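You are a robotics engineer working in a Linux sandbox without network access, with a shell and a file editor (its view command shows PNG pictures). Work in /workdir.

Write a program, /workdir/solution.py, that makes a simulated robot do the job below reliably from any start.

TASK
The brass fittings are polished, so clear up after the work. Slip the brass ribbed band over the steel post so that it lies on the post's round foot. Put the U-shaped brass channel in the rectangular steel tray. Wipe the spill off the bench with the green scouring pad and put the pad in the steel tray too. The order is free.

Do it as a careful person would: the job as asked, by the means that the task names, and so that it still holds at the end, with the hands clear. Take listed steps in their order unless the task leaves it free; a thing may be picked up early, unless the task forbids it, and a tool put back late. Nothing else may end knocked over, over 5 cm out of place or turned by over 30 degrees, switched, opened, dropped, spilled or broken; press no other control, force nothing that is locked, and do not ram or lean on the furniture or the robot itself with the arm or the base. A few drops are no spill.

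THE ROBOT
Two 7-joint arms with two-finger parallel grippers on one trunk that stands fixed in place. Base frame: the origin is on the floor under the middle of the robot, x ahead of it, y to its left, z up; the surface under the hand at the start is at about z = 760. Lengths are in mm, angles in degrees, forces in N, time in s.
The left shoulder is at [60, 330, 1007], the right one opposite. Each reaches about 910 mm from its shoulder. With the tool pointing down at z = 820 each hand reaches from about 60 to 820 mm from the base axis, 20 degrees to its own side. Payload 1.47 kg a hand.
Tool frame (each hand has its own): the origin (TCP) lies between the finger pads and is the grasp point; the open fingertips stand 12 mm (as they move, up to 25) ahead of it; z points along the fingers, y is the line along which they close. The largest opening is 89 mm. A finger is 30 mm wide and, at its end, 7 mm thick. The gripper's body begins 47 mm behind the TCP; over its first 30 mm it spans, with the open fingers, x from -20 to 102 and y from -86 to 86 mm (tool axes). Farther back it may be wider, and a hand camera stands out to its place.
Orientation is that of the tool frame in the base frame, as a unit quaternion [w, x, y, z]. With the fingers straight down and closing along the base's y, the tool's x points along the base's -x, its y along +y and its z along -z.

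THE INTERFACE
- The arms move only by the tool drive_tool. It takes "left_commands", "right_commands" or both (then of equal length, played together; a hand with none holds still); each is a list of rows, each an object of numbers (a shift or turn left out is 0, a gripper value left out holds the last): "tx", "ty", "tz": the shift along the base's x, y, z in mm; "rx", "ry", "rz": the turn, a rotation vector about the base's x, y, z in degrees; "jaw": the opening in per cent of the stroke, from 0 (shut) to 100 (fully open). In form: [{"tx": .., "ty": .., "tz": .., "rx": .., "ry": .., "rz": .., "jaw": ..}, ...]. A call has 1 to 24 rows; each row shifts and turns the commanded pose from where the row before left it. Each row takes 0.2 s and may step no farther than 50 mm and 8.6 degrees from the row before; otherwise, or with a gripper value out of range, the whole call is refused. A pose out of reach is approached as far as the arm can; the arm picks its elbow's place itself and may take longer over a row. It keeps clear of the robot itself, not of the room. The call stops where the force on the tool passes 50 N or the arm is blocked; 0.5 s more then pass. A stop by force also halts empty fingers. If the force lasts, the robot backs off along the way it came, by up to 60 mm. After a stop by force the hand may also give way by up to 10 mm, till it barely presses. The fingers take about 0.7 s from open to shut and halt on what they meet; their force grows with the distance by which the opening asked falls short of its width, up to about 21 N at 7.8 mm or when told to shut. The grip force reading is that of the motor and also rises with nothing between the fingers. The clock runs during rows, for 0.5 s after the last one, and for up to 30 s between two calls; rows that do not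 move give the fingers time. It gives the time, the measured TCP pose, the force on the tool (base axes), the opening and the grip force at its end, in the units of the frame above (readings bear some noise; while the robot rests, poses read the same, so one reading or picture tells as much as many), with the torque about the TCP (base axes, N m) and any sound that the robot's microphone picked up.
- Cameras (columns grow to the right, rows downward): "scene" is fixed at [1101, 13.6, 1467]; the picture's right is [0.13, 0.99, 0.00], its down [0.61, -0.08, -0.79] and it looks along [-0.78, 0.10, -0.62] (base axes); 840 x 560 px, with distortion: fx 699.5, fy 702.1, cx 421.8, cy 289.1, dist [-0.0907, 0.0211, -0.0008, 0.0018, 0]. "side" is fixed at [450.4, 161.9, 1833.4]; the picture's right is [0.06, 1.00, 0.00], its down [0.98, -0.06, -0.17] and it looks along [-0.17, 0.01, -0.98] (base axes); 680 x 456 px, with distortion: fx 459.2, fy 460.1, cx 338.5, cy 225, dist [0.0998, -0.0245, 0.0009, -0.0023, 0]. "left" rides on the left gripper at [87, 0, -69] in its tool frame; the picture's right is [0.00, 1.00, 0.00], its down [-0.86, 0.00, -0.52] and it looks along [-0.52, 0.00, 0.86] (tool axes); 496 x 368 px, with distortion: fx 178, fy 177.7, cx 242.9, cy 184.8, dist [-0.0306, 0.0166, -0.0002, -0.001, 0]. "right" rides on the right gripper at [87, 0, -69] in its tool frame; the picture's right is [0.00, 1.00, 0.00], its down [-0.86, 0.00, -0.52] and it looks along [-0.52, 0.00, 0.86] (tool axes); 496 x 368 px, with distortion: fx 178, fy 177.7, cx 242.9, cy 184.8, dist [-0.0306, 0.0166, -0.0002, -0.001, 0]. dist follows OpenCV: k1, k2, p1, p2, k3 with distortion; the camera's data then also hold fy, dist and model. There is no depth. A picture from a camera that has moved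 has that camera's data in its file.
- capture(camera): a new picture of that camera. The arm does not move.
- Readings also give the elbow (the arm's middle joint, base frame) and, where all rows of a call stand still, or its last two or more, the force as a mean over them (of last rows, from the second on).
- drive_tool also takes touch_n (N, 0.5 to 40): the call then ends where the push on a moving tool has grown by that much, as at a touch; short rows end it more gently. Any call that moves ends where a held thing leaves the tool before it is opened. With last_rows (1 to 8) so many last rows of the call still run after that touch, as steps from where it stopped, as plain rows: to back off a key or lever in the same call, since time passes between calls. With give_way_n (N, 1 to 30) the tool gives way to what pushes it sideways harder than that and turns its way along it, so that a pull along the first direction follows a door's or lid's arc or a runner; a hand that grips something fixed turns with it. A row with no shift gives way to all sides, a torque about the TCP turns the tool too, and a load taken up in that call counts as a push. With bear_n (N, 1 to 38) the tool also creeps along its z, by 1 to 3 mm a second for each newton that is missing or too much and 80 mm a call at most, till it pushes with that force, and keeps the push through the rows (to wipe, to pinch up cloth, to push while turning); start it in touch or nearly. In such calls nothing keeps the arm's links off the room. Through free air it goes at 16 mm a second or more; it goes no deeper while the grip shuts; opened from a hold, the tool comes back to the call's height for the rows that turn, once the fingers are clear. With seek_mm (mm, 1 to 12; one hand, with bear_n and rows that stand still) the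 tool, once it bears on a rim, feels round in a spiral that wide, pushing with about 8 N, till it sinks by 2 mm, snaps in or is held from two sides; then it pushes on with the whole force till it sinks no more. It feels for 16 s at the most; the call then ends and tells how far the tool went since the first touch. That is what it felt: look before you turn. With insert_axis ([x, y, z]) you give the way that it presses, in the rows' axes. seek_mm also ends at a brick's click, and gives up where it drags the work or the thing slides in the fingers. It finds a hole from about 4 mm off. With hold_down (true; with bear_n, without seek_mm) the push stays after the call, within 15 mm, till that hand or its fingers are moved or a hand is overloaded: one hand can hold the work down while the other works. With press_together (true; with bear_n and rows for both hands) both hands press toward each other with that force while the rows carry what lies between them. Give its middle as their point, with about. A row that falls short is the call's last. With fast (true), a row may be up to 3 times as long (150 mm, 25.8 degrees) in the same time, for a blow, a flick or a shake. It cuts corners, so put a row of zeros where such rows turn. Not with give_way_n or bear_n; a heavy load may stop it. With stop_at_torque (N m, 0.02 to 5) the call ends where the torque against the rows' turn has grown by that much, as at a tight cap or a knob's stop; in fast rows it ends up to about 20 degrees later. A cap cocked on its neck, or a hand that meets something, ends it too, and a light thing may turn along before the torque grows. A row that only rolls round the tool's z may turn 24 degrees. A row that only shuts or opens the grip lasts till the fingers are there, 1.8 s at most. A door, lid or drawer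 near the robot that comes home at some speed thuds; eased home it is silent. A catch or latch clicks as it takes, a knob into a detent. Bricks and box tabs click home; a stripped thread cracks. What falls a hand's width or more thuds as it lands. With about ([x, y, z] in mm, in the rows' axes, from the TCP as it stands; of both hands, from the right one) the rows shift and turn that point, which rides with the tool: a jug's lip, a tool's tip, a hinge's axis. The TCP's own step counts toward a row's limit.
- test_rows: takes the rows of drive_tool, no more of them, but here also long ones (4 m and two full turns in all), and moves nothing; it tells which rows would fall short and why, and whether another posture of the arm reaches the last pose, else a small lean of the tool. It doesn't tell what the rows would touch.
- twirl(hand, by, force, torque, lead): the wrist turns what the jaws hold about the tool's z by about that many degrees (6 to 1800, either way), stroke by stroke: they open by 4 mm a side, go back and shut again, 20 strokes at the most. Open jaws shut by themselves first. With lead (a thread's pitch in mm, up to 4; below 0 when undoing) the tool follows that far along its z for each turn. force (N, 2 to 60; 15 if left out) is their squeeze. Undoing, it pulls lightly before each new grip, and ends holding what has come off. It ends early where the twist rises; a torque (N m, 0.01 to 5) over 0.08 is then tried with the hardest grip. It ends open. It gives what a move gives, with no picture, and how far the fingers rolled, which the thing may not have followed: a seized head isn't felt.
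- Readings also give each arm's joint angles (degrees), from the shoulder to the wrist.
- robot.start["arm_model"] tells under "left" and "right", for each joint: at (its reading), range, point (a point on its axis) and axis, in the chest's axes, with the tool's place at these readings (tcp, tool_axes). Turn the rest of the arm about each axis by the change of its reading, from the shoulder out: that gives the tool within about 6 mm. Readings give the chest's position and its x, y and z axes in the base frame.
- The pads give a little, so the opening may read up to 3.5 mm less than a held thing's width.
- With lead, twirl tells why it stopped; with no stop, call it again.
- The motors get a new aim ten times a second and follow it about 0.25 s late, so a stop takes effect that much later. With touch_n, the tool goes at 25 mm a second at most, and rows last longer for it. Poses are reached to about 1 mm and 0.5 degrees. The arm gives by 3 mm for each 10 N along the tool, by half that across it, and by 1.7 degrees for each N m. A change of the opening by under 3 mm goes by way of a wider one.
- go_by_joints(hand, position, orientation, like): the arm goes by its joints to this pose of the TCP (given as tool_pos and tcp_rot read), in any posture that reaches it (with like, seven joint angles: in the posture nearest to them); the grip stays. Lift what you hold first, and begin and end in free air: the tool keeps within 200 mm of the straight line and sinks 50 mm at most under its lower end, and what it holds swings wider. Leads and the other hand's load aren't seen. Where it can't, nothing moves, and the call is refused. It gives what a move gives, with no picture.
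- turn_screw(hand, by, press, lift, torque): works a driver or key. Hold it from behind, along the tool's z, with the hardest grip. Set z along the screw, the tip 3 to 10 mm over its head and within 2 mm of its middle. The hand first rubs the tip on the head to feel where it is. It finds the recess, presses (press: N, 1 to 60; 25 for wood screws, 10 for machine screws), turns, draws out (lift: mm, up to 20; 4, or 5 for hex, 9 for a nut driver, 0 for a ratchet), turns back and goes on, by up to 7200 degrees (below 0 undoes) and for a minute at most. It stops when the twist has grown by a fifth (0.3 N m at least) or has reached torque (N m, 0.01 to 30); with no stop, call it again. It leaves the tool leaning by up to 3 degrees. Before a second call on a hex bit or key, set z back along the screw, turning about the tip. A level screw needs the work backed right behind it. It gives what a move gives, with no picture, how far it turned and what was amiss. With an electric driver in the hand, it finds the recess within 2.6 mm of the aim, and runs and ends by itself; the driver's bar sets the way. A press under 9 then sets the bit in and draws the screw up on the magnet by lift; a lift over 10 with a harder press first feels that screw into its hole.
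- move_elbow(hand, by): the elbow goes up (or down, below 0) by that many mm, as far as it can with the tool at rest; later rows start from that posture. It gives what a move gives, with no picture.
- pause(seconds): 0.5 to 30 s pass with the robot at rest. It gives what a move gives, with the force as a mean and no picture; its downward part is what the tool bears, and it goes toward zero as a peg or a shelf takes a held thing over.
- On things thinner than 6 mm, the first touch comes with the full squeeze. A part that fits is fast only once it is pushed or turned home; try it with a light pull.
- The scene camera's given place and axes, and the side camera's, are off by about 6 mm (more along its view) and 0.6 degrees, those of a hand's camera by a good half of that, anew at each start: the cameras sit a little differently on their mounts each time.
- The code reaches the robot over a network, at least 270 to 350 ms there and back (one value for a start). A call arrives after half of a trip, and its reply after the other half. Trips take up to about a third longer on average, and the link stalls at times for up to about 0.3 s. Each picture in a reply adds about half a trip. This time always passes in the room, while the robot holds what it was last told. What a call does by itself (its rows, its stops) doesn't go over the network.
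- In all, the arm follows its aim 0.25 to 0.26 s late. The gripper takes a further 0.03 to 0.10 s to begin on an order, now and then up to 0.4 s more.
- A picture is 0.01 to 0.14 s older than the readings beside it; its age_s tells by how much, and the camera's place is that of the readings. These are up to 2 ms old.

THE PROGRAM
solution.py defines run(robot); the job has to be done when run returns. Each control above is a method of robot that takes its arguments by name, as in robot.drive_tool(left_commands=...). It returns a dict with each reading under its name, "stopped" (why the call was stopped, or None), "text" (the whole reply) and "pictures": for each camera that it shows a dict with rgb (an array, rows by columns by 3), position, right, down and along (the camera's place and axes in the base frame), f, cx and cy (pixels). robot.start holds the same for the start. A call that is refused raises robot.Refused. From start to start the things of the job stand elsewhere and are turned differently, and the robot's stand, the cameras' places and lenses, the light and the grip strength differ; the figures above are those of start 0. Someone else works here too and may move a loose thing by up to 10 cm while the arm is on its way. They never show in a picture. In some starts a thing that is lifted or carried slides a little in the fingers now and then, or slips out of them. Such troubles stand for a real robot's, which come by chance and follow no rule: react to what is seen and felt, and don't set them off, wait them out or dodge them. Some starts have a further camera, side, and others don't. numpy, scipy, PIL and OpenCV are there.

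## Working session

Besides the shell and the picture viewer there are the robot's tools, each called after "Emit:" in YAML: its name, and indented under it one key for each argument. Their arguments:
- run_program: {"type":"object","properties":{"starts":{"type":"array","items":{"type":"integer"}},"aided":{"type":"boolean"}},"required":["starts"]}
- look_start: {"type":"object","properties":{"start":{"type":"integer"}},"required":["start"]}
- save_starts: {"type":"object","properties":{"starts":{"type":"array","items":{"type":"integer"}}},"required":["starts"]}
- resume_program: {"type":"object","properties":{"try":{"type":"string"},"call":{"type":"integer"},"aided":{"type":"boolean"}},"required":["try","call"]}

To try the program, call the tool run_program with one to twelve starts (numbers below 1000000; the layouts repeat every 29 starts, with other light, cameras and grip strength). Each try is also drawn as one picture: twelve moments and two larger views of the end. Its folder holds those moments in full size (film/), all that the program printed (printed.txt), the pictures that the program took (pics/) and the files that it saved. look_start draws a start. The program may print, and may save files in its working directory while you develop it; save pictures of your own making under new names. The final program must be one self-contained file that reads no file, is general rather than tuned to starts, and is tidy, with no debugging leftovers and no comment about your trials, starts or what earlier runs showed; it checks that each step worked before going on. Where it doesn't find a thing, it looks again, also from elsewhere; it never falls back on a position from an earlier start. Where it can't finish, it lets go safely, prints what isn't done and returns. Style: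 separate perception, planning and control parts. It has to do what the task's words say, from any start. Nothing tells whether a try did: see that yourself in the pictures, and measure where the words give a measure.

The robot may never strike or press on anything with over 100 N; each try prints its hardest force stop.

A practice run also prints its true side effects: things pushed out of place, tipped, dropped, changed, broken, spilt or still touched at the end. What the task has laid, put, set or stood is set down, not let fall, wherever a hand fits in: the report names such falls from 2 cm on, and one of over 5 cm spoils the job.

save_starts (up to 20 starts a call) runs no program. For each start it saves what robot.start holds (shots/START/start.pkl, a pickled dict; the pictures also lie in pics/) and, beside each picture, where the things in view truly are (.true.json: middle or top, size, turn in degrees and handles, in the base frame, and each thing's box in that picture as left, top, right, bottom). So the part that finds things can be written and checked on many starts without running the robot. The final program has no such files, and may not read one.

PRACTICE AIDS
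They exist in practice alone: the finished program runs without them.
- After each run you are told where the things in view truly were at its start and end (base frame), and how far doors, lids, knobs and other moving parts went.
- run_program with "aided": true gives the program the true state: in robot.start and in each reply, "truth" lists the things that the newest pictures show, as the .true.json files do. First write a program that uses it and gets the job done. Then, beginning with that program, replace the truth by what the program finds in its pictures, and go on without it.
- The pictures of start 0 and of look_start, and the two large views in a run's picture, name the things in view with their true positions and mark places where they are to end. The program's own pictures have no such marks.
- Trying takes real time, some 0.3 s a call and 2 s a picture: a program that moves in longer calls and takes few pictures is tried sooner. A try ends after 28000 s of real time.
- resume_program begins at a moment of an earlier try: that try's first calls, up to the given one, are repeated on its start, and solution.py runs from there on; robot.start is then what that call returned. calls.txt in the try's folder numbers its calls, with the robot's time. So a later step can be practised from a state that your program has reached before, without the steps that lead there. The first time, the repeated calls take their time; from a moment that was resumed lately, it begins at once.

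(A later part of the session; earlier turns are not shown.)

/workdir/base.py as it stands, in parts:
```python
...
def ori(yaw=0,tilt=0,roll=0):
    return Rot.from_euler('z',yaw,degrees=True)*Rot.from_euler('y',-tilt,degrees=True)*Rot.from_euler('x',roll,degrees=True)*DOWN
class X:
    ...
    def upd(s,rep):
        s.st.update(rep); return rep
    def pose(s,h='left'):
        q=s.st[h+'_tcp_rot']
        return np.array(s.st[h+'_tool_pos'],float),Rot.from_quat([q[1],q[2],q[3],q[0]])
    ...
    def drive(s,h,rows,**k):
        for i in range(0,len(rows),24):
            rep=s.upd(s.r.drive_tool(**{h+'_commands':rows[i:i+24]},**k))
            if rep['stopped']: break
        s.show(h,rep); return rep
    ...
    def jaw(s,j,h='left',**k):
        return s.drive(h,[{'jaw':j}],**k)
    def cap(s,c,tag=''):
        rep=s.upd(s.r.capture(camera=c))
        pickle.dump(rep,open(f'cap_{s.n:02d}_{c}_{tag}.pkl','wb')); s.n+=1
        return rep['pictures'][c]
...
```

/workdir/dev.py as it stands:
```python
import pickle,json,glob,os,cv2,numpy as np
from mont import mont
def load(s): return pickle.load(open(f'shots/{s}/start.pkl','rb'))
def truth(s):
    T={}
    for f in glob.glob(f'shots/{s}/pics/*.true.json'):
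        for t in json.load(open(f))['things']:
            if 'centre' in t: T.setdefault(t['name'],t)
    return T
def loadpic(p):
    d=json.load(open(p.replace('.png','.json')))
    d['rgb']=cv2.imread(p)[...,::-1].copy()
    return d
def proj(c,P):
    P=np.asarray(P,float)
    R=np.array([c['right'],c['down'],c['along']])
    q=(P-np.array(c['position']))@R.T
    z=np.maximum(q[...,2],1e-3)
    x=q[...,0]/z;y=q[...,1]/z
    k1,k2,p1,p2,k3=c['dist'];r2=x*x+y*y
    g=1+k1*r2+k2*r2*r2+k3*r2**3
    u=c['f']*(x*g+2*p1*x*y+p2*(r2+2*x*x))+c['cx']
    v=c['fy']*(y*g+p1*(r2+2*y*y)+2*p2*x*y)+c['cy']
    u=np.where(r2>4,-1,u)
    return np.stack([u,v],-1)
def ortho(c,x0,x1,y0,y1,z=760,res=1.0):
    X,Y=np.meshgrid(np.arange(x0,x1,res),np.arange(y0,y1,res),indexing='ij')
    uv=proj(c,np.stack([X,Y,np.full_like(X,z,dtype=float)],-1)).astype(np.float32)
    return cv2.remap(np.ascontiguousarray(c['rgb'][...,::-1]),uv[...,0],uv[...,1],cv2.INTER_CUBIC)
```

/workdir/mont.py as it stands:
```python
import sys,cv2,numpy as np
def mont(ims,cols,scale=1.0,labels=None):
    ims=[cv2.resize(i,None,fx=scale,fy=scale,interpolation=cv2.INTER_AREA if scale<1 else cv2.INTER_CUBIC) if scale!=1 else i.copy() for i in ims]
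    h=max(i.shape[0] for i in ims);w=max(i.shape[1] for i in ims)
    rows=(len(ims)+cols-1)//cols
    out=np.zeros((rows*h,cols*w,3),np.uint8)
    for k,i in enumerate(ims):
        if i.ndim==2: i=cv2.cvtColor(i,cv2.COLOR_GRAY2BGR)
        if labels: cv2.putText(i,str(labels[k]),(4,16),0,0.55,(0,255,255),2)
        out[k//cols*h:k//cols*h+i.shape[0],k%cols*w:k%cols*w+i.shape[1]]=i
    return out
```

View /workdir/viz/a.png

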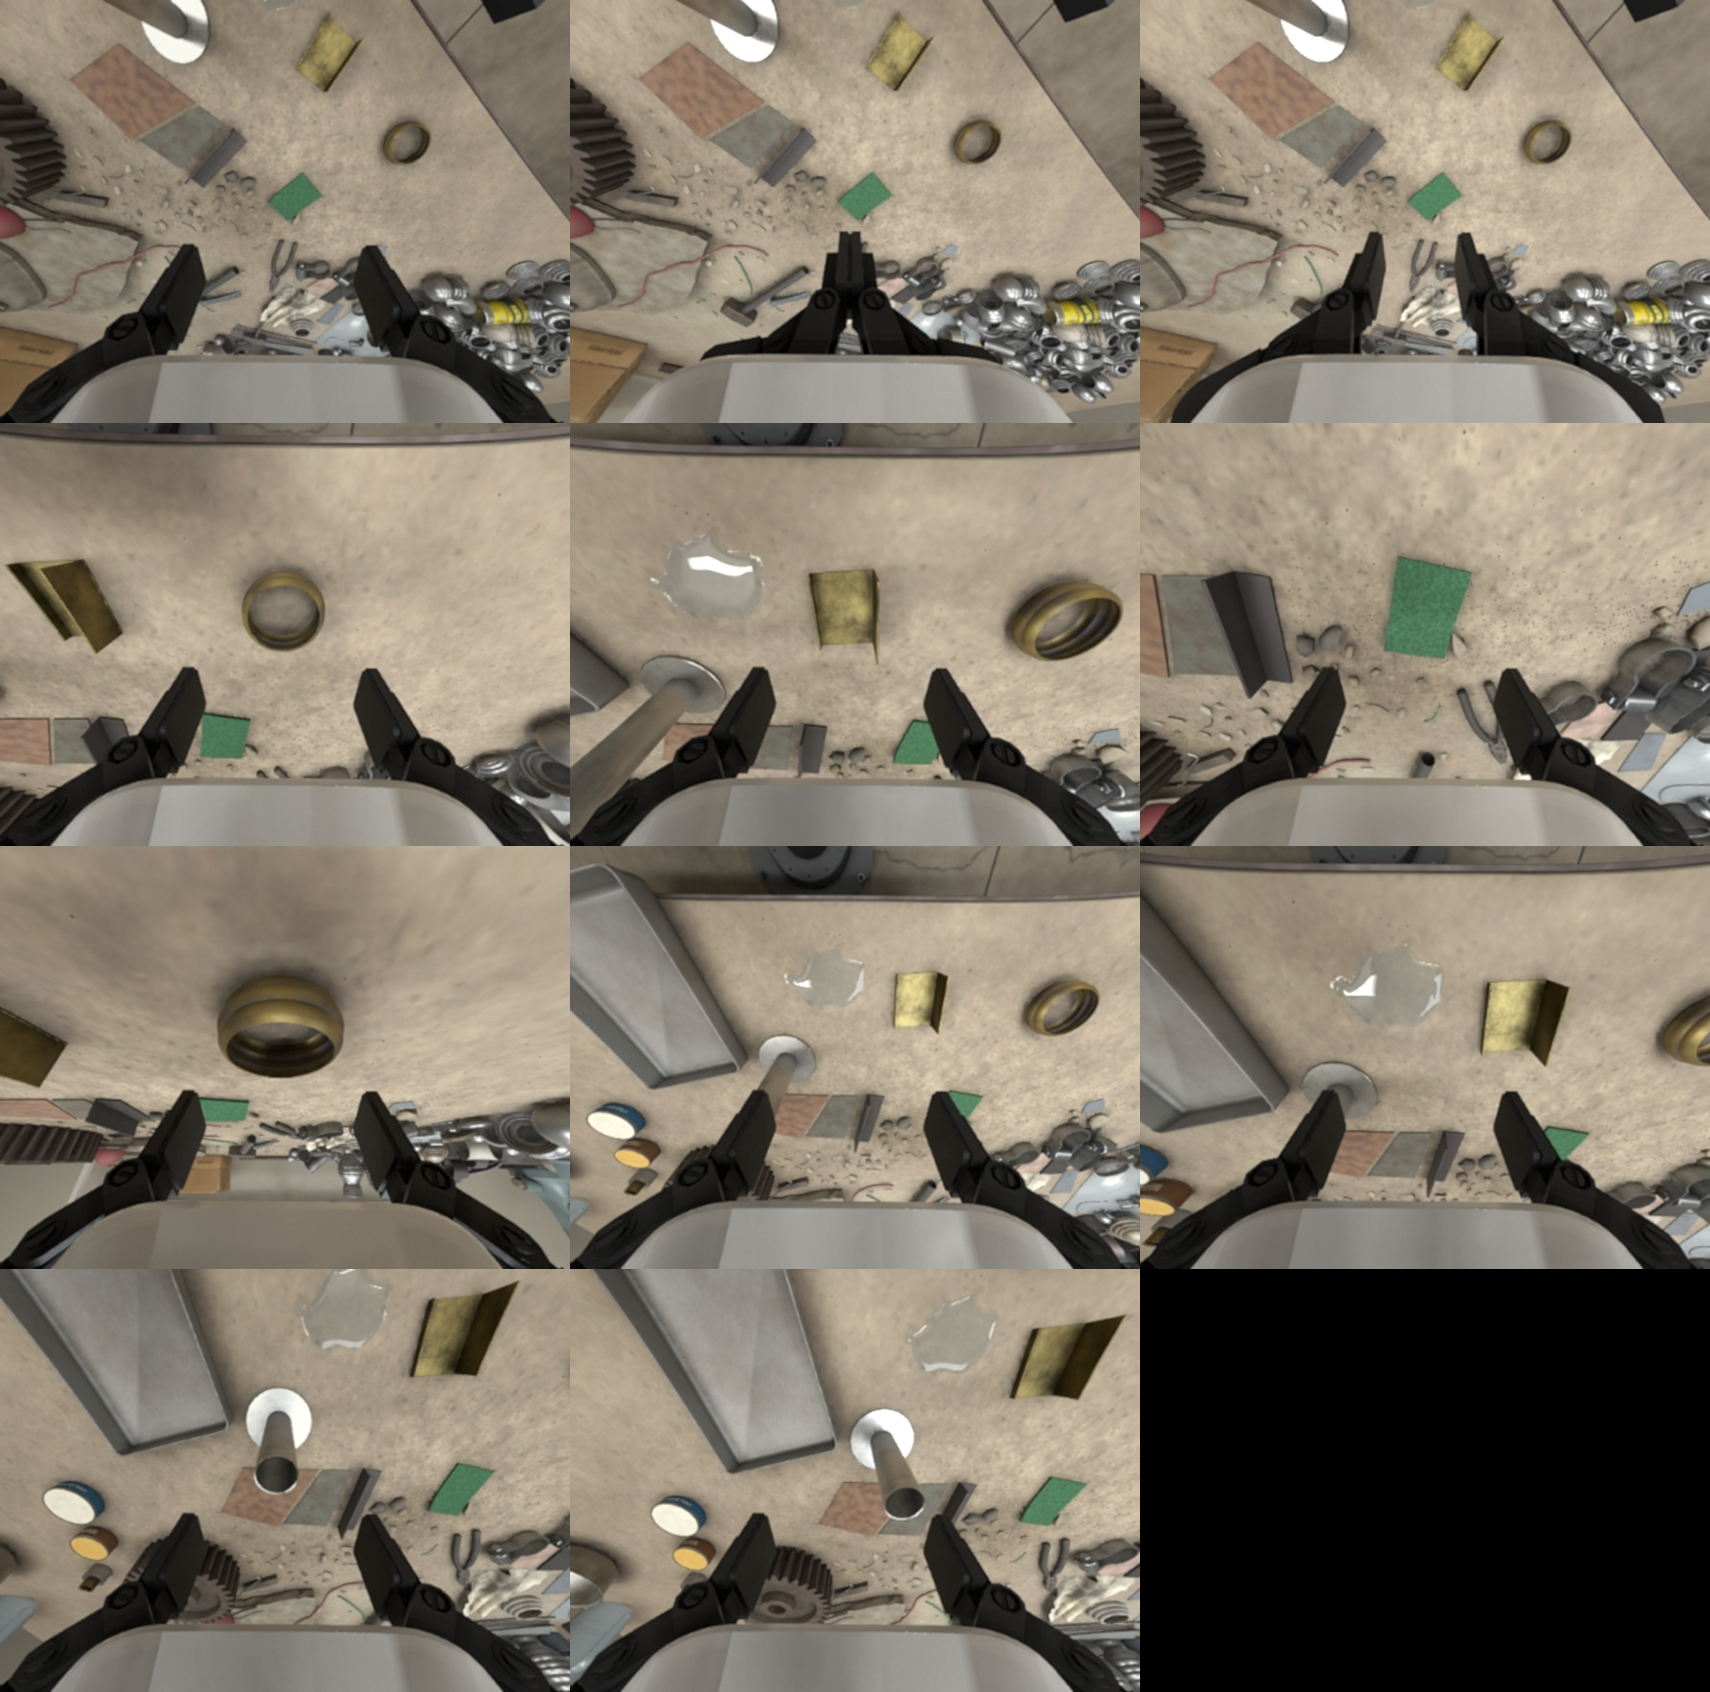

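```bash
cd /workdir; python3 -c "
from dev import *
from scipy.spatial.transform import Rotation as Rot
ims=[]
for s,h in [(15,'right'),(6,'right'),(10,'left'),(1,'left'),(19,'right')]:
    d=load(s);c=d['pictures']['scene'];p=np.array(d[h+'_tool_pos']);q=d[h+'_tcp_rot'];R=Rot.from_quat(q[1:]+q[:1])
    print(s,R.inv().apply(c['position']-p))
    Z,X=np.meshgrid(np.arange(-260,40,.4),np.arange(-110,130,.4),indexing='ij')
    P=R.apply(np.stack([X,0*X,Z],-1).reshape(-1,3)).reshape(*X.shape,3)+p
    uv=proj(c,P).astype(np.float32)
    im=cv2.remap(np.ascontiguousarray(c['rgb'][...,::-1]),uv[...,0],uv[...,1],cv2.INTER_CUBIC)
    im=(255*(im/255.)**0.7).astype(np.uint8)
    for x in range(-100,130,20):
        for z in range(-260,40,20):
            cv2.circle(im,(int((x+110)/.4),int((z+260)/.4)),3 if x==0 or z==0 else 1,(0,0,255),-1)
    ims.append(im)
cv2.imwrite('viz/a.png',mont(ims[:3],3))
"
```

```text
15 [-144.6 -584.7 -398.5]
6 [-222.9 -554.3 -351.1]
10 [-281.6  466.2 -487.8]
1 [-414.8  181.6 -539.5]
19 [-277.3 -613.1 -331.9]
```

View /workdir/viz/a.png

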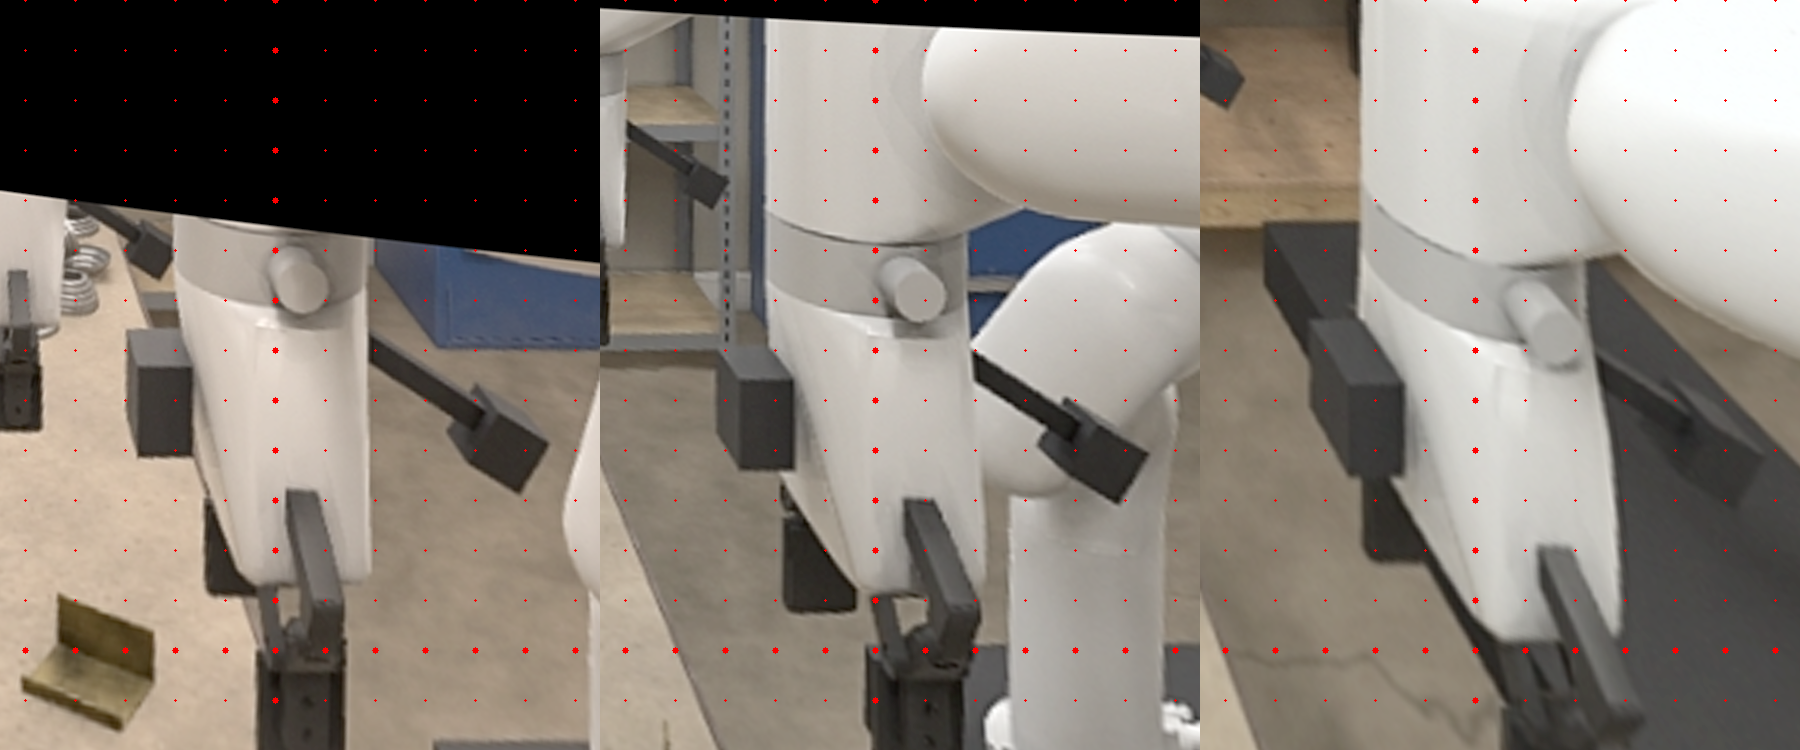

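```bash
cd /workdir; cat > kin.py <<'E'
import numpy as np
from scipy.spatial.transform import Rotation as Rot
class Arm:
    def __init__(s,start,h):
        m=start['arm_model'][h]
        A=np.array(start['chest axes']).T; o=np.array(start['chest position'])
        s.at=np.array(m['at']); s.lim=np.array(m['range'])
        s.pt=np.array(m['point'])@A.T+o; s.ax=np.array(m['axis'])@A.T
        s.ax/=np.linalg.norm(s.ax,axis=1)[:,None]
        s.tcp=A@np.array(m['tcp'])+o; s.R=A@np.array(m['tool_axes']).T
    def fk(s,q):
        R=np.eye(3);t=np.zeros(3);P=[];Z=[]
        Rs=Rot.from_rotvec(s.ax*np.radians(q-s.at)[:,None]).as_matrix()
        for i in range(7):
            P.append(R@s.pt[i]+t);Z.append(R@s.ax[i])
            t=t+R@(s.pt[i]-Rs[i]@s.pt[i]);R=R@Rs[i]
        return R@s.tcp+t,R@s.R,np.array(P),np.array(Z)
    def ik(s,p,R,q,pull=0.3):
        q=np.array(q,float)
        for _ in range(60):
            t,M,P,Z=s.fk(q)
            e=np.r_[(p-t)/300,Rot.from_matrix(R@M.T).as_rotvec()]
            J=np.r_[np.cross(Z,t-P).T/300,Z.T]
            Ji=J.T@np.linalg.inv(J@J.T+1e-4*np.eye(6))
            n=np.zeros(7);n[2]=-np.radians(q[2])*pull
            d=Ji@e+(np.eye(7)-Ji@J)@n
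            d*=min(1,0.4/np.abs(d).max())
            q+=np.degrees(d)
            if np.abs(d).max()<1e-3:break
        return q,np.linalg.norm(e)
E
python3 -c "
from dev import *
from kin import *
from base import ori
np.set_printoptions(precision=1,suppress=True,linewidth=150)
d=load(0);a=Arm(d,'left')
print(a.fk(np.array([-81.1, -30.3, 65.3, 161.5, 92.2, 33.2, 85.1]))[0],'vs 400.7, 458.5, 832.3')
print(a.fk(np.array([-127.1, -83.7, 77.3, 96.5, 81.8, 102.0, 134.4]))[0],'vs 617.2, 365.5, 884.2')
print(a.fk(np.zeros(7)))
for p,y,t in [((433,414,1100),-60,0),((400,-150,800),-90,0),((510,-200,800),-120,0),((500,40,790),-70,38),((600,40,790),-70,38),((600,40,960),-70,38),((305,287,782),-70,38),((305,287,782),-110,38),((400,460,782),-20,38),((720,470,770),-30,0),((320,293,775),-90,0),((370,120,770),-90,0)]:
    q,e=a.ik(np.array(p,float),ori(y,t).as_matrix(),[0,0,0,80,0,80,90])
    print(p,y,t,q,round(e,4),a.fk(q)[2][3],a.fk(q)[2][5])
for s in range(20):
    d=load(s);print(s,d['left_joint angles'],d['right_joint angles'],d['left_tcp_rot'])
"
```

```text
[400.9 458.6 832.1] vs 400.7, 458.5, 832.3
[617.1 365.8 883.9] vs 617.2, 365.5, 884.2
(array([ -41.2,  330.1, 1889.2]), array([[-1., -0., -0.],
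       [ 0., -1., -0.],
       [-0., -0.,  1.]]), array([[  60. ,  330.1, 1006.9],
       [  60. ,  330.1, 1006.9],
       [  60. ,  330.1, 1299.9],
       [ 112.4,  330.1, 1299.9],
       [  34.9,  330. , 1642.4],
       [  34.9,  330. , 1642.4],
       [ -41.1,  330.1, 1739.4]]), array([[ 0.,  0., -1.],
       [ 0.,  1.,  0.],
       [ 0., -0., -1.],
       [ 0.,  1., -0.],
       [ 0.,  0., -1.],
       [ 0.,  1.,  0.],
       [ 0.,  0., -1.]]))
(433, 414, 1100) -60 0 [-12.3 -18.2  -0.3 113.6  -0.1  84.6 107.4] 0.0 [  18.9  321.5 1301.6] [ 358.8  397.4 1346.8]
(400, -150, 800) -90 0 [ 54.3  34.    0.4  98.5  -0.3  47.6 144.9] 0.0 [ 180.4  161.5 1220.7] [ 356.2  -87.9 1046.8]
(510, -200, 800) -120 0 [ 49.5  57.7   0.4  56.9  -0.4  65.4 109.8] 0.0 [ 238.9  120.3 1119.2] [ 460.9 -142.  1046.8]
(500, 40, 790) -70 38 [ 30.2  20.3   0.3 128.7  90.   23.   56.9] 0.0 [ 190.2  254.  1263.5] [ 399.4  130.2 1010.1]
(600, 40, 790) -70 38 [ 23.8  32.2   0.3 110.7  72.9  27.4  69.8] 0.0 [ 243.2  249.  1227. ] [ 488.1  138.9 1000.7]
(600, 40, 960) -70 38 [ 21.5  13.7   0.3 110.9  47.8  38.2  97.7] 0.0 [ 172.   285.7 1279.1] [ 474.5  164.5 1148.3]
(305, 287, 782) -70 38 [-12.6 -15.3  -0.3 173.3  69.7  40.6  34.9] 0.0 [  33.7  324.5 1303.4] [ 229.   368.7 1014.9]
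(305, 287, 782) -110 38 [-13.1  -1.2  -0.3 157.4  39.2  54.3  24.6] 0.0 [ 104.9  340.8 1301. ] [ 308.7  389.3 1019.1]
(400, 460, 782) -20 38 [ 61.7 -44.8 -89.4 158.7  75.6 -14.   44.3] 0.0001 [   8.6  536.5 1215.1] [ 279.4  447.4 1010. ]
(720, 470, 770) -30 0 [-11.7  54.2  -0.4  68.4   0.4  57.4 137.8] 0.0 [ 322.6  384.9 1135.9] [ 645.7  453.9 1016.8]
(320, 293, 775) -90 0 [  7.8 -14.5   0.3 170.7   0.2  23.9  98. ] 0.0 [  37.3  332.9 1303.7] [ 244.7  303.5 1021.8]
(370, 120, 770) -90 0 [ 33.8   5.8   0.3 148.8  -0.1  25.4 124.2] 0.0 [ 127.7  284.4 1293.1] [ 307.1  162.6 1016.8]
0 [-59.2, -23.7, 36.2, 111.9, 13.7, 87.6, 154.0] [27.4, 3.7, 8.4, 88.0, -0.5, 88.4, -144.1] [0.0, 0.0, 1.0, 0.0]
1 [-61.1, -14.9, 2.6, 111.4, 0.7, 83.5, 121.3] [36.8, -9.1, 3.4, 108.7, 0.6, 80.4, -140.0] [0.0, 0.0, 1.0, 0.0]
2 [75.3, -41.9, -43.8, 127.3, -27.6, 86.2, -138.2] [35.3, -10.6, 3.9, 112.4, 0.7, 78.1, -141.0] [0.0, 0.0, 1.0, 0.0]
3 [-53.9, -20.1, 30.7, 114.3, 10.2, 83.3, 154.0] [28.3, 8.3, 11.8, 88.2, -1.7, 83.7, -139.8] [0.0, 0.0, 1.0, 0.0]
4 [-63.9, -15.0, 44.7, 120.5, 11.1, 70.7, 156.0] [26.2, -3.3, 5.2, 107.2, 0.3, 76.1, -148.7] [0.0, 0.0, 1.0, 0.0]
5 [49.2, -36.2, -26.9, 123.6, -15.5, 89.5, -152.9] [37.1, -6.5, 4.6, 103.0, 0.5, 83.5, -138.4] [0.0, 0.0, 1.0, 0.0]
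6 [-55.9, -33.5, 41.9, 120.8, 21.7, 85.7, 159.2] [46.3, -14.8, -8.0, 112.3, -2.1, 82.3, -141.1] [0.001, 0.0, 1.0, -0.001]
7 [-54.4, -16.7, 42.5, 120.5, 11.8, 72.3, 163.2] [44.8, -13.8, -6.4, 107.9, -1.5, 85.8, -141.3] [0.0, 0.0, 1.0, 0.0]
8 [-29.0, -16.8, 5.4, 121.0, 1.6, 75.8, 155.8] [27.8, 2.6, 7.4, 90.4, -0.3, 87.0, -144.8] [0.0, 0.0, 1.0, 0.0]
9 [-75.1, -30.6, 50.4, 113.1, 23.1, 87.7, 150.1] [28.4, 6.6, 9.7, 83.8, -1.1, 89.7, -142.0] [0.0, 0.0, 1.0, 0.0]
10 [73.4, -42.5, -41.7, 125.7, -26.7, 88.8, -139.3] [30.3, 0.9, 4.1, 104.8, -0.1, 74.4, -145.6] [0.0, 0.0, 1.0, 0.0]
11 [-74.7, -22.2, 48.5, 110.7, 16.5, 84.6, 150.1] [36.9, -12.1, 1.5, 111.6, 0.3, 80.5, -141.6] [0.0, 0.0, 1.0, 0.0]
12 [-50.6, -16.7, 28.1, 118.6, 8.0, 76.3, 154.6] [35.4, 12.2, 6.9, 80.9, -1.5, 87.0, -137.8] [0.0, 0.0, 1.0, 0.0]
13 [62.5, -40.4, -45.5, 129.8, -27.8, 82.0, -151.2] [25.5, 15.0, 15.6, 81.9, -4.0, 83.6, -139.0] [0.0, 0.0, 1.0, 0.0]
14 [68.7, -51.0, -34.8, 121.1, -27.0, 102.7, -141.3] [29.0, 6.2, 9.2, 102.1, -1.0, 71.8, -141.5] [0.0, 0.0, 1.0, 0.0]
15 [-34.4, -14.1, 24.0, 118.0, 5.9, 75.0, 167.4] [39.1, -0.8, 5.8, 92.7, 0.1, 88.1, -135.0] [0.0, 0.0, 1.0, 0.0]
16 [-93.1, 48.3, 113.5, 117.4, -43.2, 87.6, -147.6] [27.2, 6.6, 11.5, 89.3, -1.3, 84.2, -141.2] [0.0, 0.0, 1.0, 0.0]
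17 [-55.6, -27.8, 35.3, 116.0, 15.7, 87.5, 155.7] [24.1, 5.8, 13.8, 86.7, -1.4, 87.7, -142.1] [0.0, 0.0, 1.0, 0.0]
18 [74.1, -50.0, -47.4, 118.4, -34.7, 98.6, -146.8] [27.9, -1.0, 5.1, 105.7, 0.1, 75.3, -147.0] [0.0, 0.0, 1.0, 0.0]
19 [66.5, -45.5, -36.3, 124.3, -25.0, 94.5, -142.9] [42.8, -13.0, -4.1, 113.9, -0.9, 79.1, -141.0] [0.0, 0.0, 1.0, 0.0]
```

```bash
cd /workdir; python3 -c "
from dev import *
def L(n): return list(pickle.load(open(glob.glob(f'runs/002_start0/cap_{n:02d}*')[0],'rb'))['pictures'].values())[0]
ims=[]
def grid(c,cx,cy,z,r=70,res=.25):
    im=ortho(c,cx-r,cx+r,cy-r,cy+r,z,res)
    im=(255*(im/255.)**0.7).astype(np.uint8)
    for x in range(-r,r+1,10):
        for y in range(-r,r+1,10): cv2.circle(im,(int((y+r)/res),int((x+r)/res)),3 if x==0 or y==0 else 1,(0,0,255),-1)
    return im
ims=[grid(L(7),399,459,789),grid(L(10),399,459,789),grid(L(13),500,40,926),grid(L(8),393,247,762),grid(L(9),620,369,768),grid(L(8),370,120,760)]
cv2.imwrite('viz/a.png',mont(ims,3))
"
```

```text
(no output)
```

View /workdir/viz/a.png

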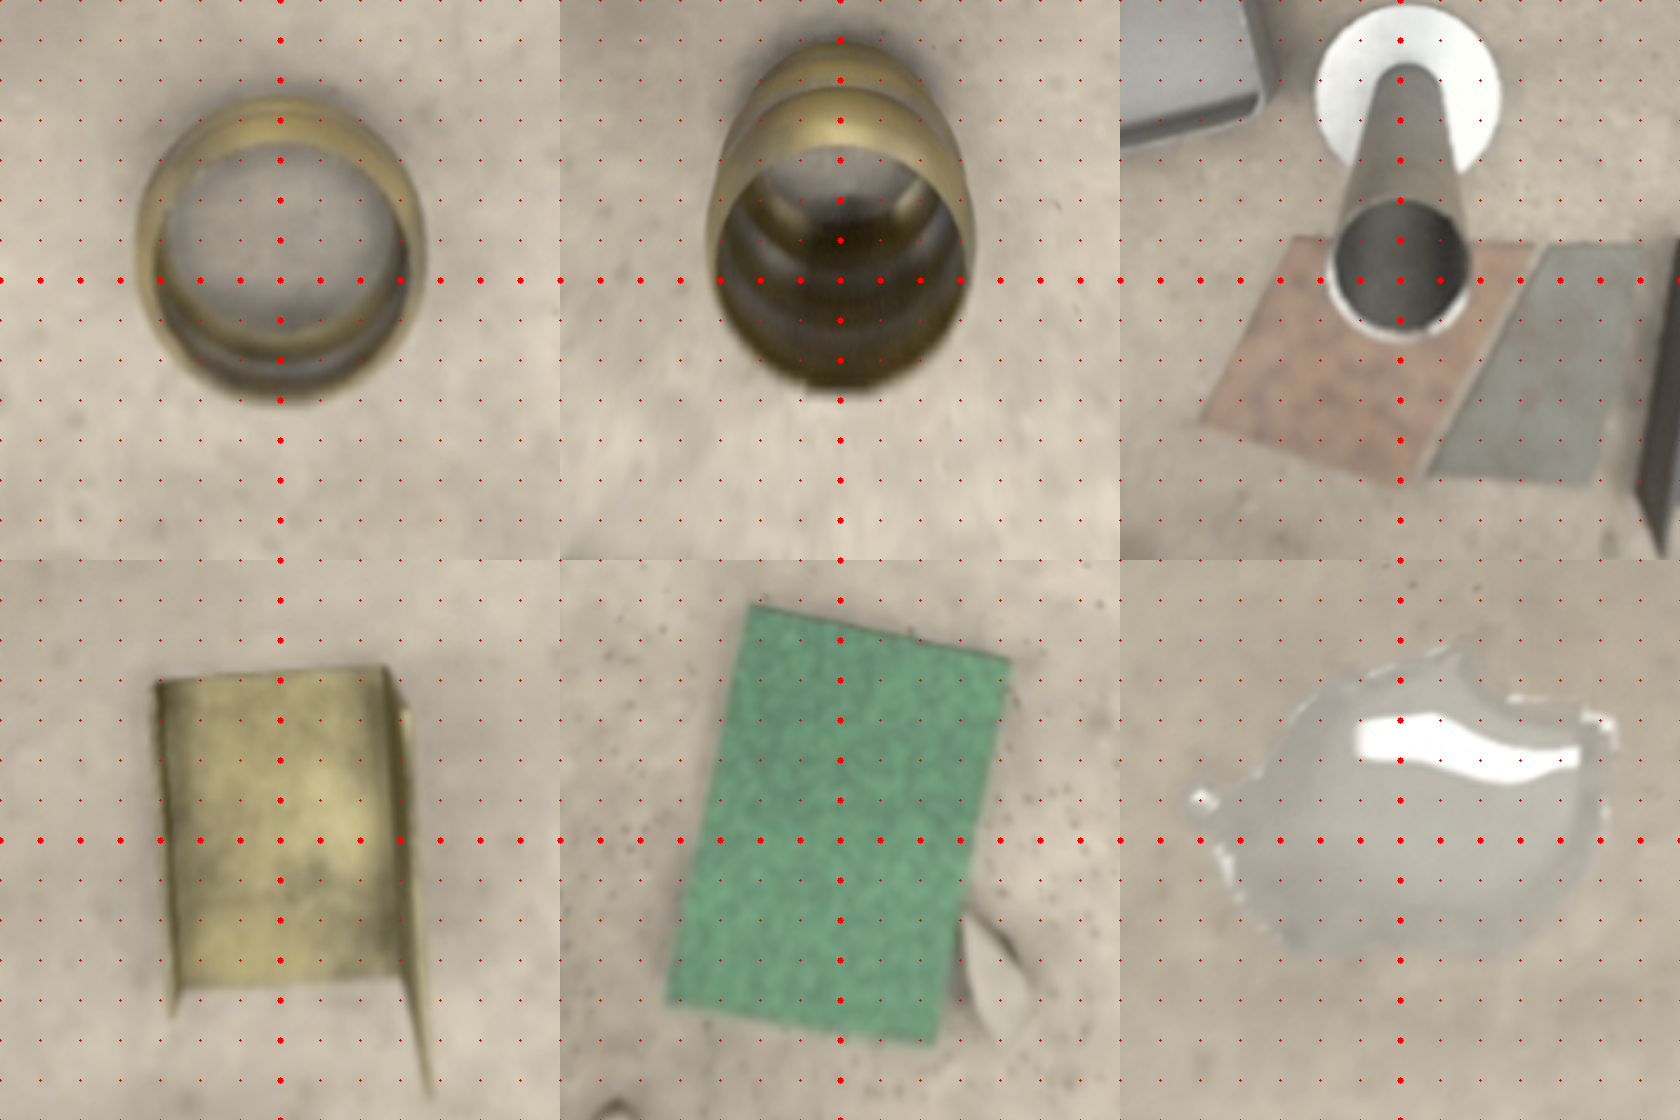

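```bash
cd /workdir; cat > base2.py <<'E'
import sys; sys.path.insert(0,'/workdir')
from base import *
from kin import Arm
np.set_printoptions(precision=1,suppress=True,linewidth=150)
def quat(R):
    q=R.as_quat(); return [float(q[3]),*map(float,q[:3])]
class Y(X):
    def __init__(s,robot):
        super().__init__(robot)
        s.arm=Arm(pickle.load(open('/workdir/shots/0/start.pkl','rb')),'left')
    def joints(s,p,R,seed=(0,0,0,80,0,80,90)):
        q,e=s.arm.ik(np.array(p,float),R.as_matrix(),seed)
        rep=s.upd(s.r.go_by_joints(hand='left',position=[float(v) for v in p],orientation=quat(R),like=[float(v) for v in q]))
        print('byjoints',q,end=' '); s.show('left',rep)
    def show(s,h,rep):
        p,R=s.pose(h)
        e=''
        if getattr(s,'tg',None) is not None:
            e=(p-s.tg[0],np.degrees((R*s.tg[1].inv()).as_rotvec())); s.tg=None
        extra=[l for l in rep['text'].split('\n') if not l.startswith(('left_','right_','chest','time'))]
        print(rep['time'],p,e,'F',rep[h+'_wrist_force'],'op',rep[h+'_opening'],rep[h+'_grasp_force'],'J',np.round(rep[h+'_joint angles']).astype(int),rep['stopped'],extra)
    def go(s,p,R=None,jaw=None,h='left',step=45,**k):
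        R=s.pose(h)[1] if R is None else R
        s.tg=(np.array(p,float),R)
        return super().go(p,R,jaw,h,step,**k)
    def rel(s,d,n=1,**k):
        return s.drive('left',[dict(tx=d[0]/n,ty=d[1]/n,tz=d[2]/n)]*n,**k)
E
cat > solution.py <<'E'
import sys; sys.path.insert(0,'/workdir')
from base2 import *
def run(robot):
    x=Y(robot)
    x.go([330,-560,1100],h='right')
    x.joints([430,330,1050],ori(-86))
    c=[393,247]
    R=ori(4-180)
    x.go([*c,1000],R)
    x.drive('left',[{'tx':0}]*3)
    x.go([*c,860],R)
    x.drive('left',[{'tx':0}]*3)
    x.go([*c,860],R)
    x.go([*c,860],R)
    x.cap('left','chan')
    x.go([*c,779],R,step=20,touch_n=5)
    x.jaw(0)
    x.cap('left','changrip');x.cap('scene','changrip')
    x.rel([0,0,200],6)
    x.cap('left','chanup')
    t=np.array([397,-144]);u=np.array([np.cos(np.radians(14)),np.sin(np.radians(14))])
    R=ori(14-90)
    x.go([*(t+60*u),980],R)
    x.go([*(t+60*u),830],R)
    x.go([*(t+60*u),770],R,step=10,touch_n=4)
    x.jaw(100)
    x.cap('scene','chanput')
    x.rel([0,0,220],6)
    x.cap('left','tray')
    b=np.array([399,459.]);yaw=-40;T=38
    R=ori(yaw,T);f=np.array([np.cos(np.radians(yaw)),np.sin(np.radians(yaw))])
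    x.go([400,300,1000],ori(-70))
    x.go([*(b-3*f),900],R)
    x.go([*(b-3*f),830],R)
    x.cap('left','band')
    x.go([*(b-3*f),783],R,step=10,touch_n=5)
    x.cap('left','band');x.cap('scene','band')
    x.jaw(0)
    x.rel([0,0,60],3)
    x.cap('left','bandup');x.cap('scene','bandup')
    x.rel([0,0,130],4)
    p=np.array([500,40.]);yaw=-75
    R=ori(yaw,T);f=np.array([np.cos(np.radians(yaw)),np.sin(np.radians(yaw))])
    x.go([*(p-10*f),965],R)
    x.go([*(p-10*f),965],R)
    x.cap('left','over');x.cap('scene','over')
    x.go([*(p-10*f),900],R,step=10,touch_n=4)
    x.cap('left','on');x.cap('scene','on')
    x.go([*(p-10*f),780],R,step=10,touch_n=4)
    x.cap('left','down');x.cap('scene','down')
    x.jaw(100)
    x.cap('left','open')
    x.rel([*(-30*f),40],3)
    x.rel([*(-30*f),150],4)
    x.cap('left','done');x.cap('scene','done')
E
```

```text
(no output)
```

Emit:
run_program:
  starts: [0]
  aided: true

```text
start 0: the program ran to its end; ended at 81 s after 50 calls; force stops 0; side effects: none; picture: runs/003_start0/film.png
truly, at the start (base frame, mm): brass ribbed band middle [399.0, 459.0, 775.0], turned 39.0 degrees; ring post top [500.0, 40.0, 766.0], turned -90.0 degrees; brass channel middle [393.0, 247.0, 780.0], turned 4.0 degrees; steel tray middle [397.0, -144.0, 780.0], turned 14.0 degrees; scouring pad middle [620.0, 369.0, 765.0]; steel tray top [397.0, -144.0, 764.0], turned -76.0 degrees; ring post middle [500.0, 40.0, 843.0], turned -90.0 degrees; rusty plate middle [646.0, 18.0, 761.0], turned -90.0 degrees; stone chip middle [659.0, 408.0, 765.0], turned -161.0 degrees; stone chip middle [658.0, 344.0, 763.0], turned -125.0 degrees; stone chip middle [648.0, 265.0, 767.0], turned -33.0 degrees; scrap plate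 middle [646.0, 108.0, 761.0], turned -90.0 degrees; stone chip middle [668.0, 282.0, 764.0], turned -17.0 degrees; stone chip middle [617.0, 617.0, 763.0], turned 69.0 degrees; stone chip middle [660.0, 230.0, 768.0], turned -59.0 degrees; stone chip middle [715.0, 365.0, 762.0], turned -72.0 degrees
truly, at the end (base frame, mm): brass ribbed band middle [503.0, 45.0, 781.0], turned 6.0 degrees; ring post top [500.0, 40.0, 766.0], turned -90.0 degrees; brass channel middle [454.0, -131.0, 784.0], turned 104.0 degrees; steel tray middle [397.0, -144.0, 780.0], turned 14.0 degrees; scouring pad middle [620.0, 369.0, 765.0]; steel tray top [397.0, -144.0, 764.0], turned -76.0 degrees; ring post middle [500.0, 40.0, 843.0], turned -90.0 degrees; scrap plate middle [646.0, 108.0, 761.0], turned -90.0 degrees; angle iron middle [649.0, 191.0, 777.0], turned 171.0 degrees; rusty plate middle [646.0, 18.0, 761.0], turned -90.0 degrees; stone chip middle [660.0, 230.0, 768.0], turned -59.0 degrees; stone chip middle [648.0, 265.0, 767.0], turned -33.0 degrees; stone chip middle [699.0, 227.0, 765.0], turned -80.0 degrees; stone chip middle [668.0, 282.0, 764.0], turned -17.0 degrees; stone chip middle [695.0, 259.0, 763.0], turned 16.0 degrees; cement flake middle [743.0, 149.0, 762.0], turned -1.0 degrees
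.3] op 88.0 0.1 J [ 35 -24 -73 158  35  25  70] None ["left joints allow a turn about the tool's z of: [320.0, -120.0]"]
50.8 [394.9 461.5 783.4] (array([-1.8,  0.6,  0.4]), array([ 0.1,  0.4, -0.2])) F [1.1, -0.8, 0.6] op 88.0 0.1 J [ 57 -27 -96 158  39  17  62] None ["left joints allow a turn about the tool's z of: [320.0, -130.0]"]
54.4 [395.1 463.1 783. ]  F [-0.9, -0.3, 0.5] op 80.4 20.5 J [ 57 -27 -96 157  38  17  62] None ["left joints allow a turn about the tool's z of: [320.0, -130.0]"]
55.9 [393.7 462.  843.6]  F [0.7, -0.5, 0.1] op 80.4 21.6 J [ 26 -24 -65 158  33  28  73] None ["left joints allow a turn about the tool's z of: [320.0, -110.0]"]
58.6 [393.2 465.2 974.5]  F [-0.1, -0.3, -0.2] op 80.4 20.8 J [  3 -37 -41 150  17  49  96] None ["left joints allow a turn about the tool's z of: [330.0, -90.0]"]
62.2 [495.9  47.7 966.4] (array([-1.5, -2. ,  1.4]), array([-0.4, -0.3,  0. ])) F [-0.8, 0.2, -0.7] op 79.8 20.8 J [ 46  -4 -20 131  50  36  94] None ["left joints allow a turn about the tool's z of: [270.0, -80.0]"]
64.1 [497.   49.  965.1] (array([-0.4, -0.7,  0.1]), array([0.3, 0.1, 0. ])) F [-0.6, 0.4, -0.7] op 79.8 20.1 J [ 46  -3 -20 130  49  37  94] None ["left joints allow a turn about the tool's z of: [270.0, -80.0]"]
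68.6 [500.7  48.1 899.2] (array([ 3.3, -1.6, -0.8]), array([0.3, 0.2, 0.2])) F [-0.7, 0.2, -0.4] op 79.8 19.6 J [ 45   5 -19 131  63  33  80] None ["left joints allow a turn about the tool's z of: [250.0, -90.0]"]
73.9 [498.8  49.3 828.5] (array([ 1.4, -0.4, 48.5]), array([-0.4, -0.3,  0.2])) F [-0.5, 1.0, 0.4] op 79.8 20.5 J [ 43  15 -16 131  80  31  63] stopped in row 9 (left hand): the force on the tool changed by as much as was asked; the commanded pose now lies on the row's line, as far along as the tool got ["left joints allow a turn about the tool's z of: [240.0, -110.0]", "stopped in row 9 (left hand): the force on the tool changed by as much as was asked; the commanded pose now lies on the row's line, as far along as the tool got"]
76.2 [497.5  49.3 828.7]  F [-0.5, 0.6, 0.8] op 88.8 0.1 J [ 43  14 -16 131  80  31  63] None ["left joints allow a turn about the tool's z of: [240.0, -110.0]"]
78.2 [490.2  78.3 867.2]  F [-0.1, 1.4, -0.1] op 88.8 0.0 J [ 42   6 -19 136  70  33  70] None ["left joints allow a turn about the tool's z of: [240.0, -100.0]"]
79.8 [ 481.2  109.1 1018.7]  F [-0.4, 0.0, -0.3] op 88.8 0.1 J [ 36 -15 -18 133  39  46  99] None ["left joints allow a turn about the tool's z of: [340.0, -80.0]"]
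```

```bash
cd /workdir; cat runs/003_start0/printed.txt | sed 's/\["left joints allow[^]]*\]"\]//' | cut -c1-260 | head -24; cat > caps.py <<'E'
import sys
from dev import *
run=sys.argv[1]; pats=sys.argv[2].split(',') if len(sys.argv)>2 else ['']
ims=[];lab=[]
for f in sorted(glob.glob(f'runs/{run}*/cap_*.pkl')):
    if not any(p in os.path.basename(f) for p in pats): continue
    c=list(pickle.load(open(f,'rb'))['pictures'].values())[0]
    im=c['rgb'][...,::-1]
    if im.shape[1]>500: im=cv2.resize(im,(552,368),interpolation=cv2.INTER_AREA)
    ims.append(im);lab.append(os.path.basename(f)[4:-4])
cv2.imwrite('viz/a.png',mont(ims,3,1,lab))
E
python3 caps.py 003 band,over,on,down,open,done
```

```text
3.9 [ 328.7 -556.5 1099.5] (array([-1.3,  3.5, -0.5]), array([0., 0., 0.])) F [-0.2, 0.5, -0.1] op 88.8 0.0 J [  51  -59  -48  114  -43  108 -175] None ["right joints allow a turn about the tool's z of: [360.0, -30.0]"]
byjoints [ -0.1 -21.2   0.1 124.3   0.   76.9  94. ] 6.2 [ 430.3  329.5 1050. ]  F [-0.2, -0.2, 0.4] op 88.8 0.1 J [ -1 -21   1 124   0  77  94] None []
9.4 [393.4 246.  999.4] (array([ 0.4, -1. , -0.6]), array([ 0.3,  0. , -0.2])) F [0.9, -0.1, -1.1] op 88.8 0.1 J [ 18 -26  -3 136  -2  70  20] None 
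10.9 [393.3 246.  999.4]  F [-0.7, -1.2, 0.6] op 88.8 0.1 J [ 18 -26  -3 136  -2  70  20] None 
12.6 [389.2 248.1 860. ] (array([-3.8,  1.1,  0. ]), array([-0.4,  0.2,  0. ])) F [1.0, -0.3, 0.3] op 88.8 0.1 J [ 17 -16  -4 152  -1  43  18] None 
14.1 [389.1 248.2 860.1]  F [-0.6, -0.4, 0.5] op 88.8 0.0 J [ 17 -16  -4 152  -1  43  18] None 
15.1 [394.5 247.5 859.8] (array([ 1.5,  0.5, -0.2]), array([0.2, 0. , 0. ])) F [-0.1, -0.1, 0.2] op 88.8 0.1 J [ 17 -14  -3 151  -2  43  19] None 
16.2 [393.1 246.1 861.2] (array([ 0.1, -0.9,  1.2]), array([-0.3, -0. ,  0.1])) F [-0.6, -0.2, -0.3] op 88.8 0.1 J [ 17 -15  -4 152  -1  43  19] None 
20.8 [393.5 247.8 778.8] (array([ 0.5,  0.8, -0.2]), array([0.2, 0. , 0. ])) F [-0.4, -0.6, -0.9] op 88.8 0.2 J [ 17  -1  -3 155   0  26  18] None 
22.8 [394.7 246.9 781.3]  F [-0.2, -1.2, 6.4] op 60.0 20.7 J [ 17  -1  -3 155   0  26  18] None 
26.0 [395.2 248.5 977.7]  F [-1.1, 0.1, -0.7] op 60.0 21.0 J [ 18 -25  -4 139  -2  66  19] None 
30.0 [ 455.1 -131.4  979.4] (array([-0.1, -1.9, -0.6]), array([-0.3, -0.2, -0. ])) F [1.2, -0.5, -1.2] op 60.0 20.4 J [ 36  28  17  79  -8  74 158] None 
31.8 [ 455.6 -126.4  830.1] (array([0.4, 3.1, 0.1]), array([0.1, 0.2, 0.2])) F [0.5, 0.5, -1.0] op 60.0 21.2 J [ 37  35  15  92 -10  54 160] None 
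35.0 [ 453.8 -131.   785.4] (array([-1.4, -1.5, 15.4]), array([ 0.2,  0. , -0.4])) F [-0.7, -0.4, 0.4] op 60.0 20.8 J [ 39  40  13  93 -11  49 160] stopped in row 7 (left hand): the force on the tool changed by as much as was asked; the commanded pose now lies
36.4 [ 452.8 -130.7  785.6]  F [0.4, 0.1, -0.3] op 88.0 0.0 J [ 39  39  13  93 -11  49 160] None 
39.8 [ 455.6 -130.  1005.7]  F [1.1, 0.1, 0.3] op 88.0 0.0 J [ 39  28  14  74  -7  79 157] None 
43.9 [397.  296.4 998.8] (array([-3. , -3.6, -1.2]), array([-0.3,  0. ,  0. ])) F [0.2, 0.4, 0.2] op 88.0 0.0 J [ 14 -27  -7 137  -3  70 118] None 
46.0 [397.  462.7 897.6] (array([ 0.3,  1.8, -2.4]), array([-0.2, -0. ,  0.3])) F [-0.8, -0.6, 0.0] op 88.0 0.0 J [ 14 -31 -53 157  22  36  86] None 
47.3 [399.5 459.3 830.9] (array([ 2.8, -1.6,  0.9]), array([ 0.1, -0.1, -0.2])) F [0.2, -0.1, -0.3] op 88.0 0.1 J [ 35 -24 -73 158  35  25  70] None 
50.8 [394.9 461.5 783.4] (array([-1.8,  0.6,  0.4]), array([ 0.1,  0.4, -0.2])) F [1.1, -0.8, 0.6] op 88.0 0.1 J [ 57 -27 -96 158  39  17  62] None 
54.4 [395.1 463.1 783. ]  F [-0.9, -0.3, 0.5] op 80.4 20.5 J [ 57 -27 -96 157  38  17  62] None 
55.9 [393.7 462.  843.6]  F [0.7, -0.5, 0.1] op 80.4 21.6 J [ 26 -24 -65 158  33  28  73] None 
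58.6 [393.2 465.2 974.5]  F [-0.1, -0.3, -0.2] op 80.4 20.8 J [  3 -37 -41 150  17  49  96] None 
62.2 [495.9  47.7 966.4] (array([-1.5, -2. ,  1.4]), array([-0.4, -0.3,  0. ])) F [-0.8, 0.2, -0.7] op 79.8 20.8 J [ 46  -4 -20 131  50  36  94] None 
```

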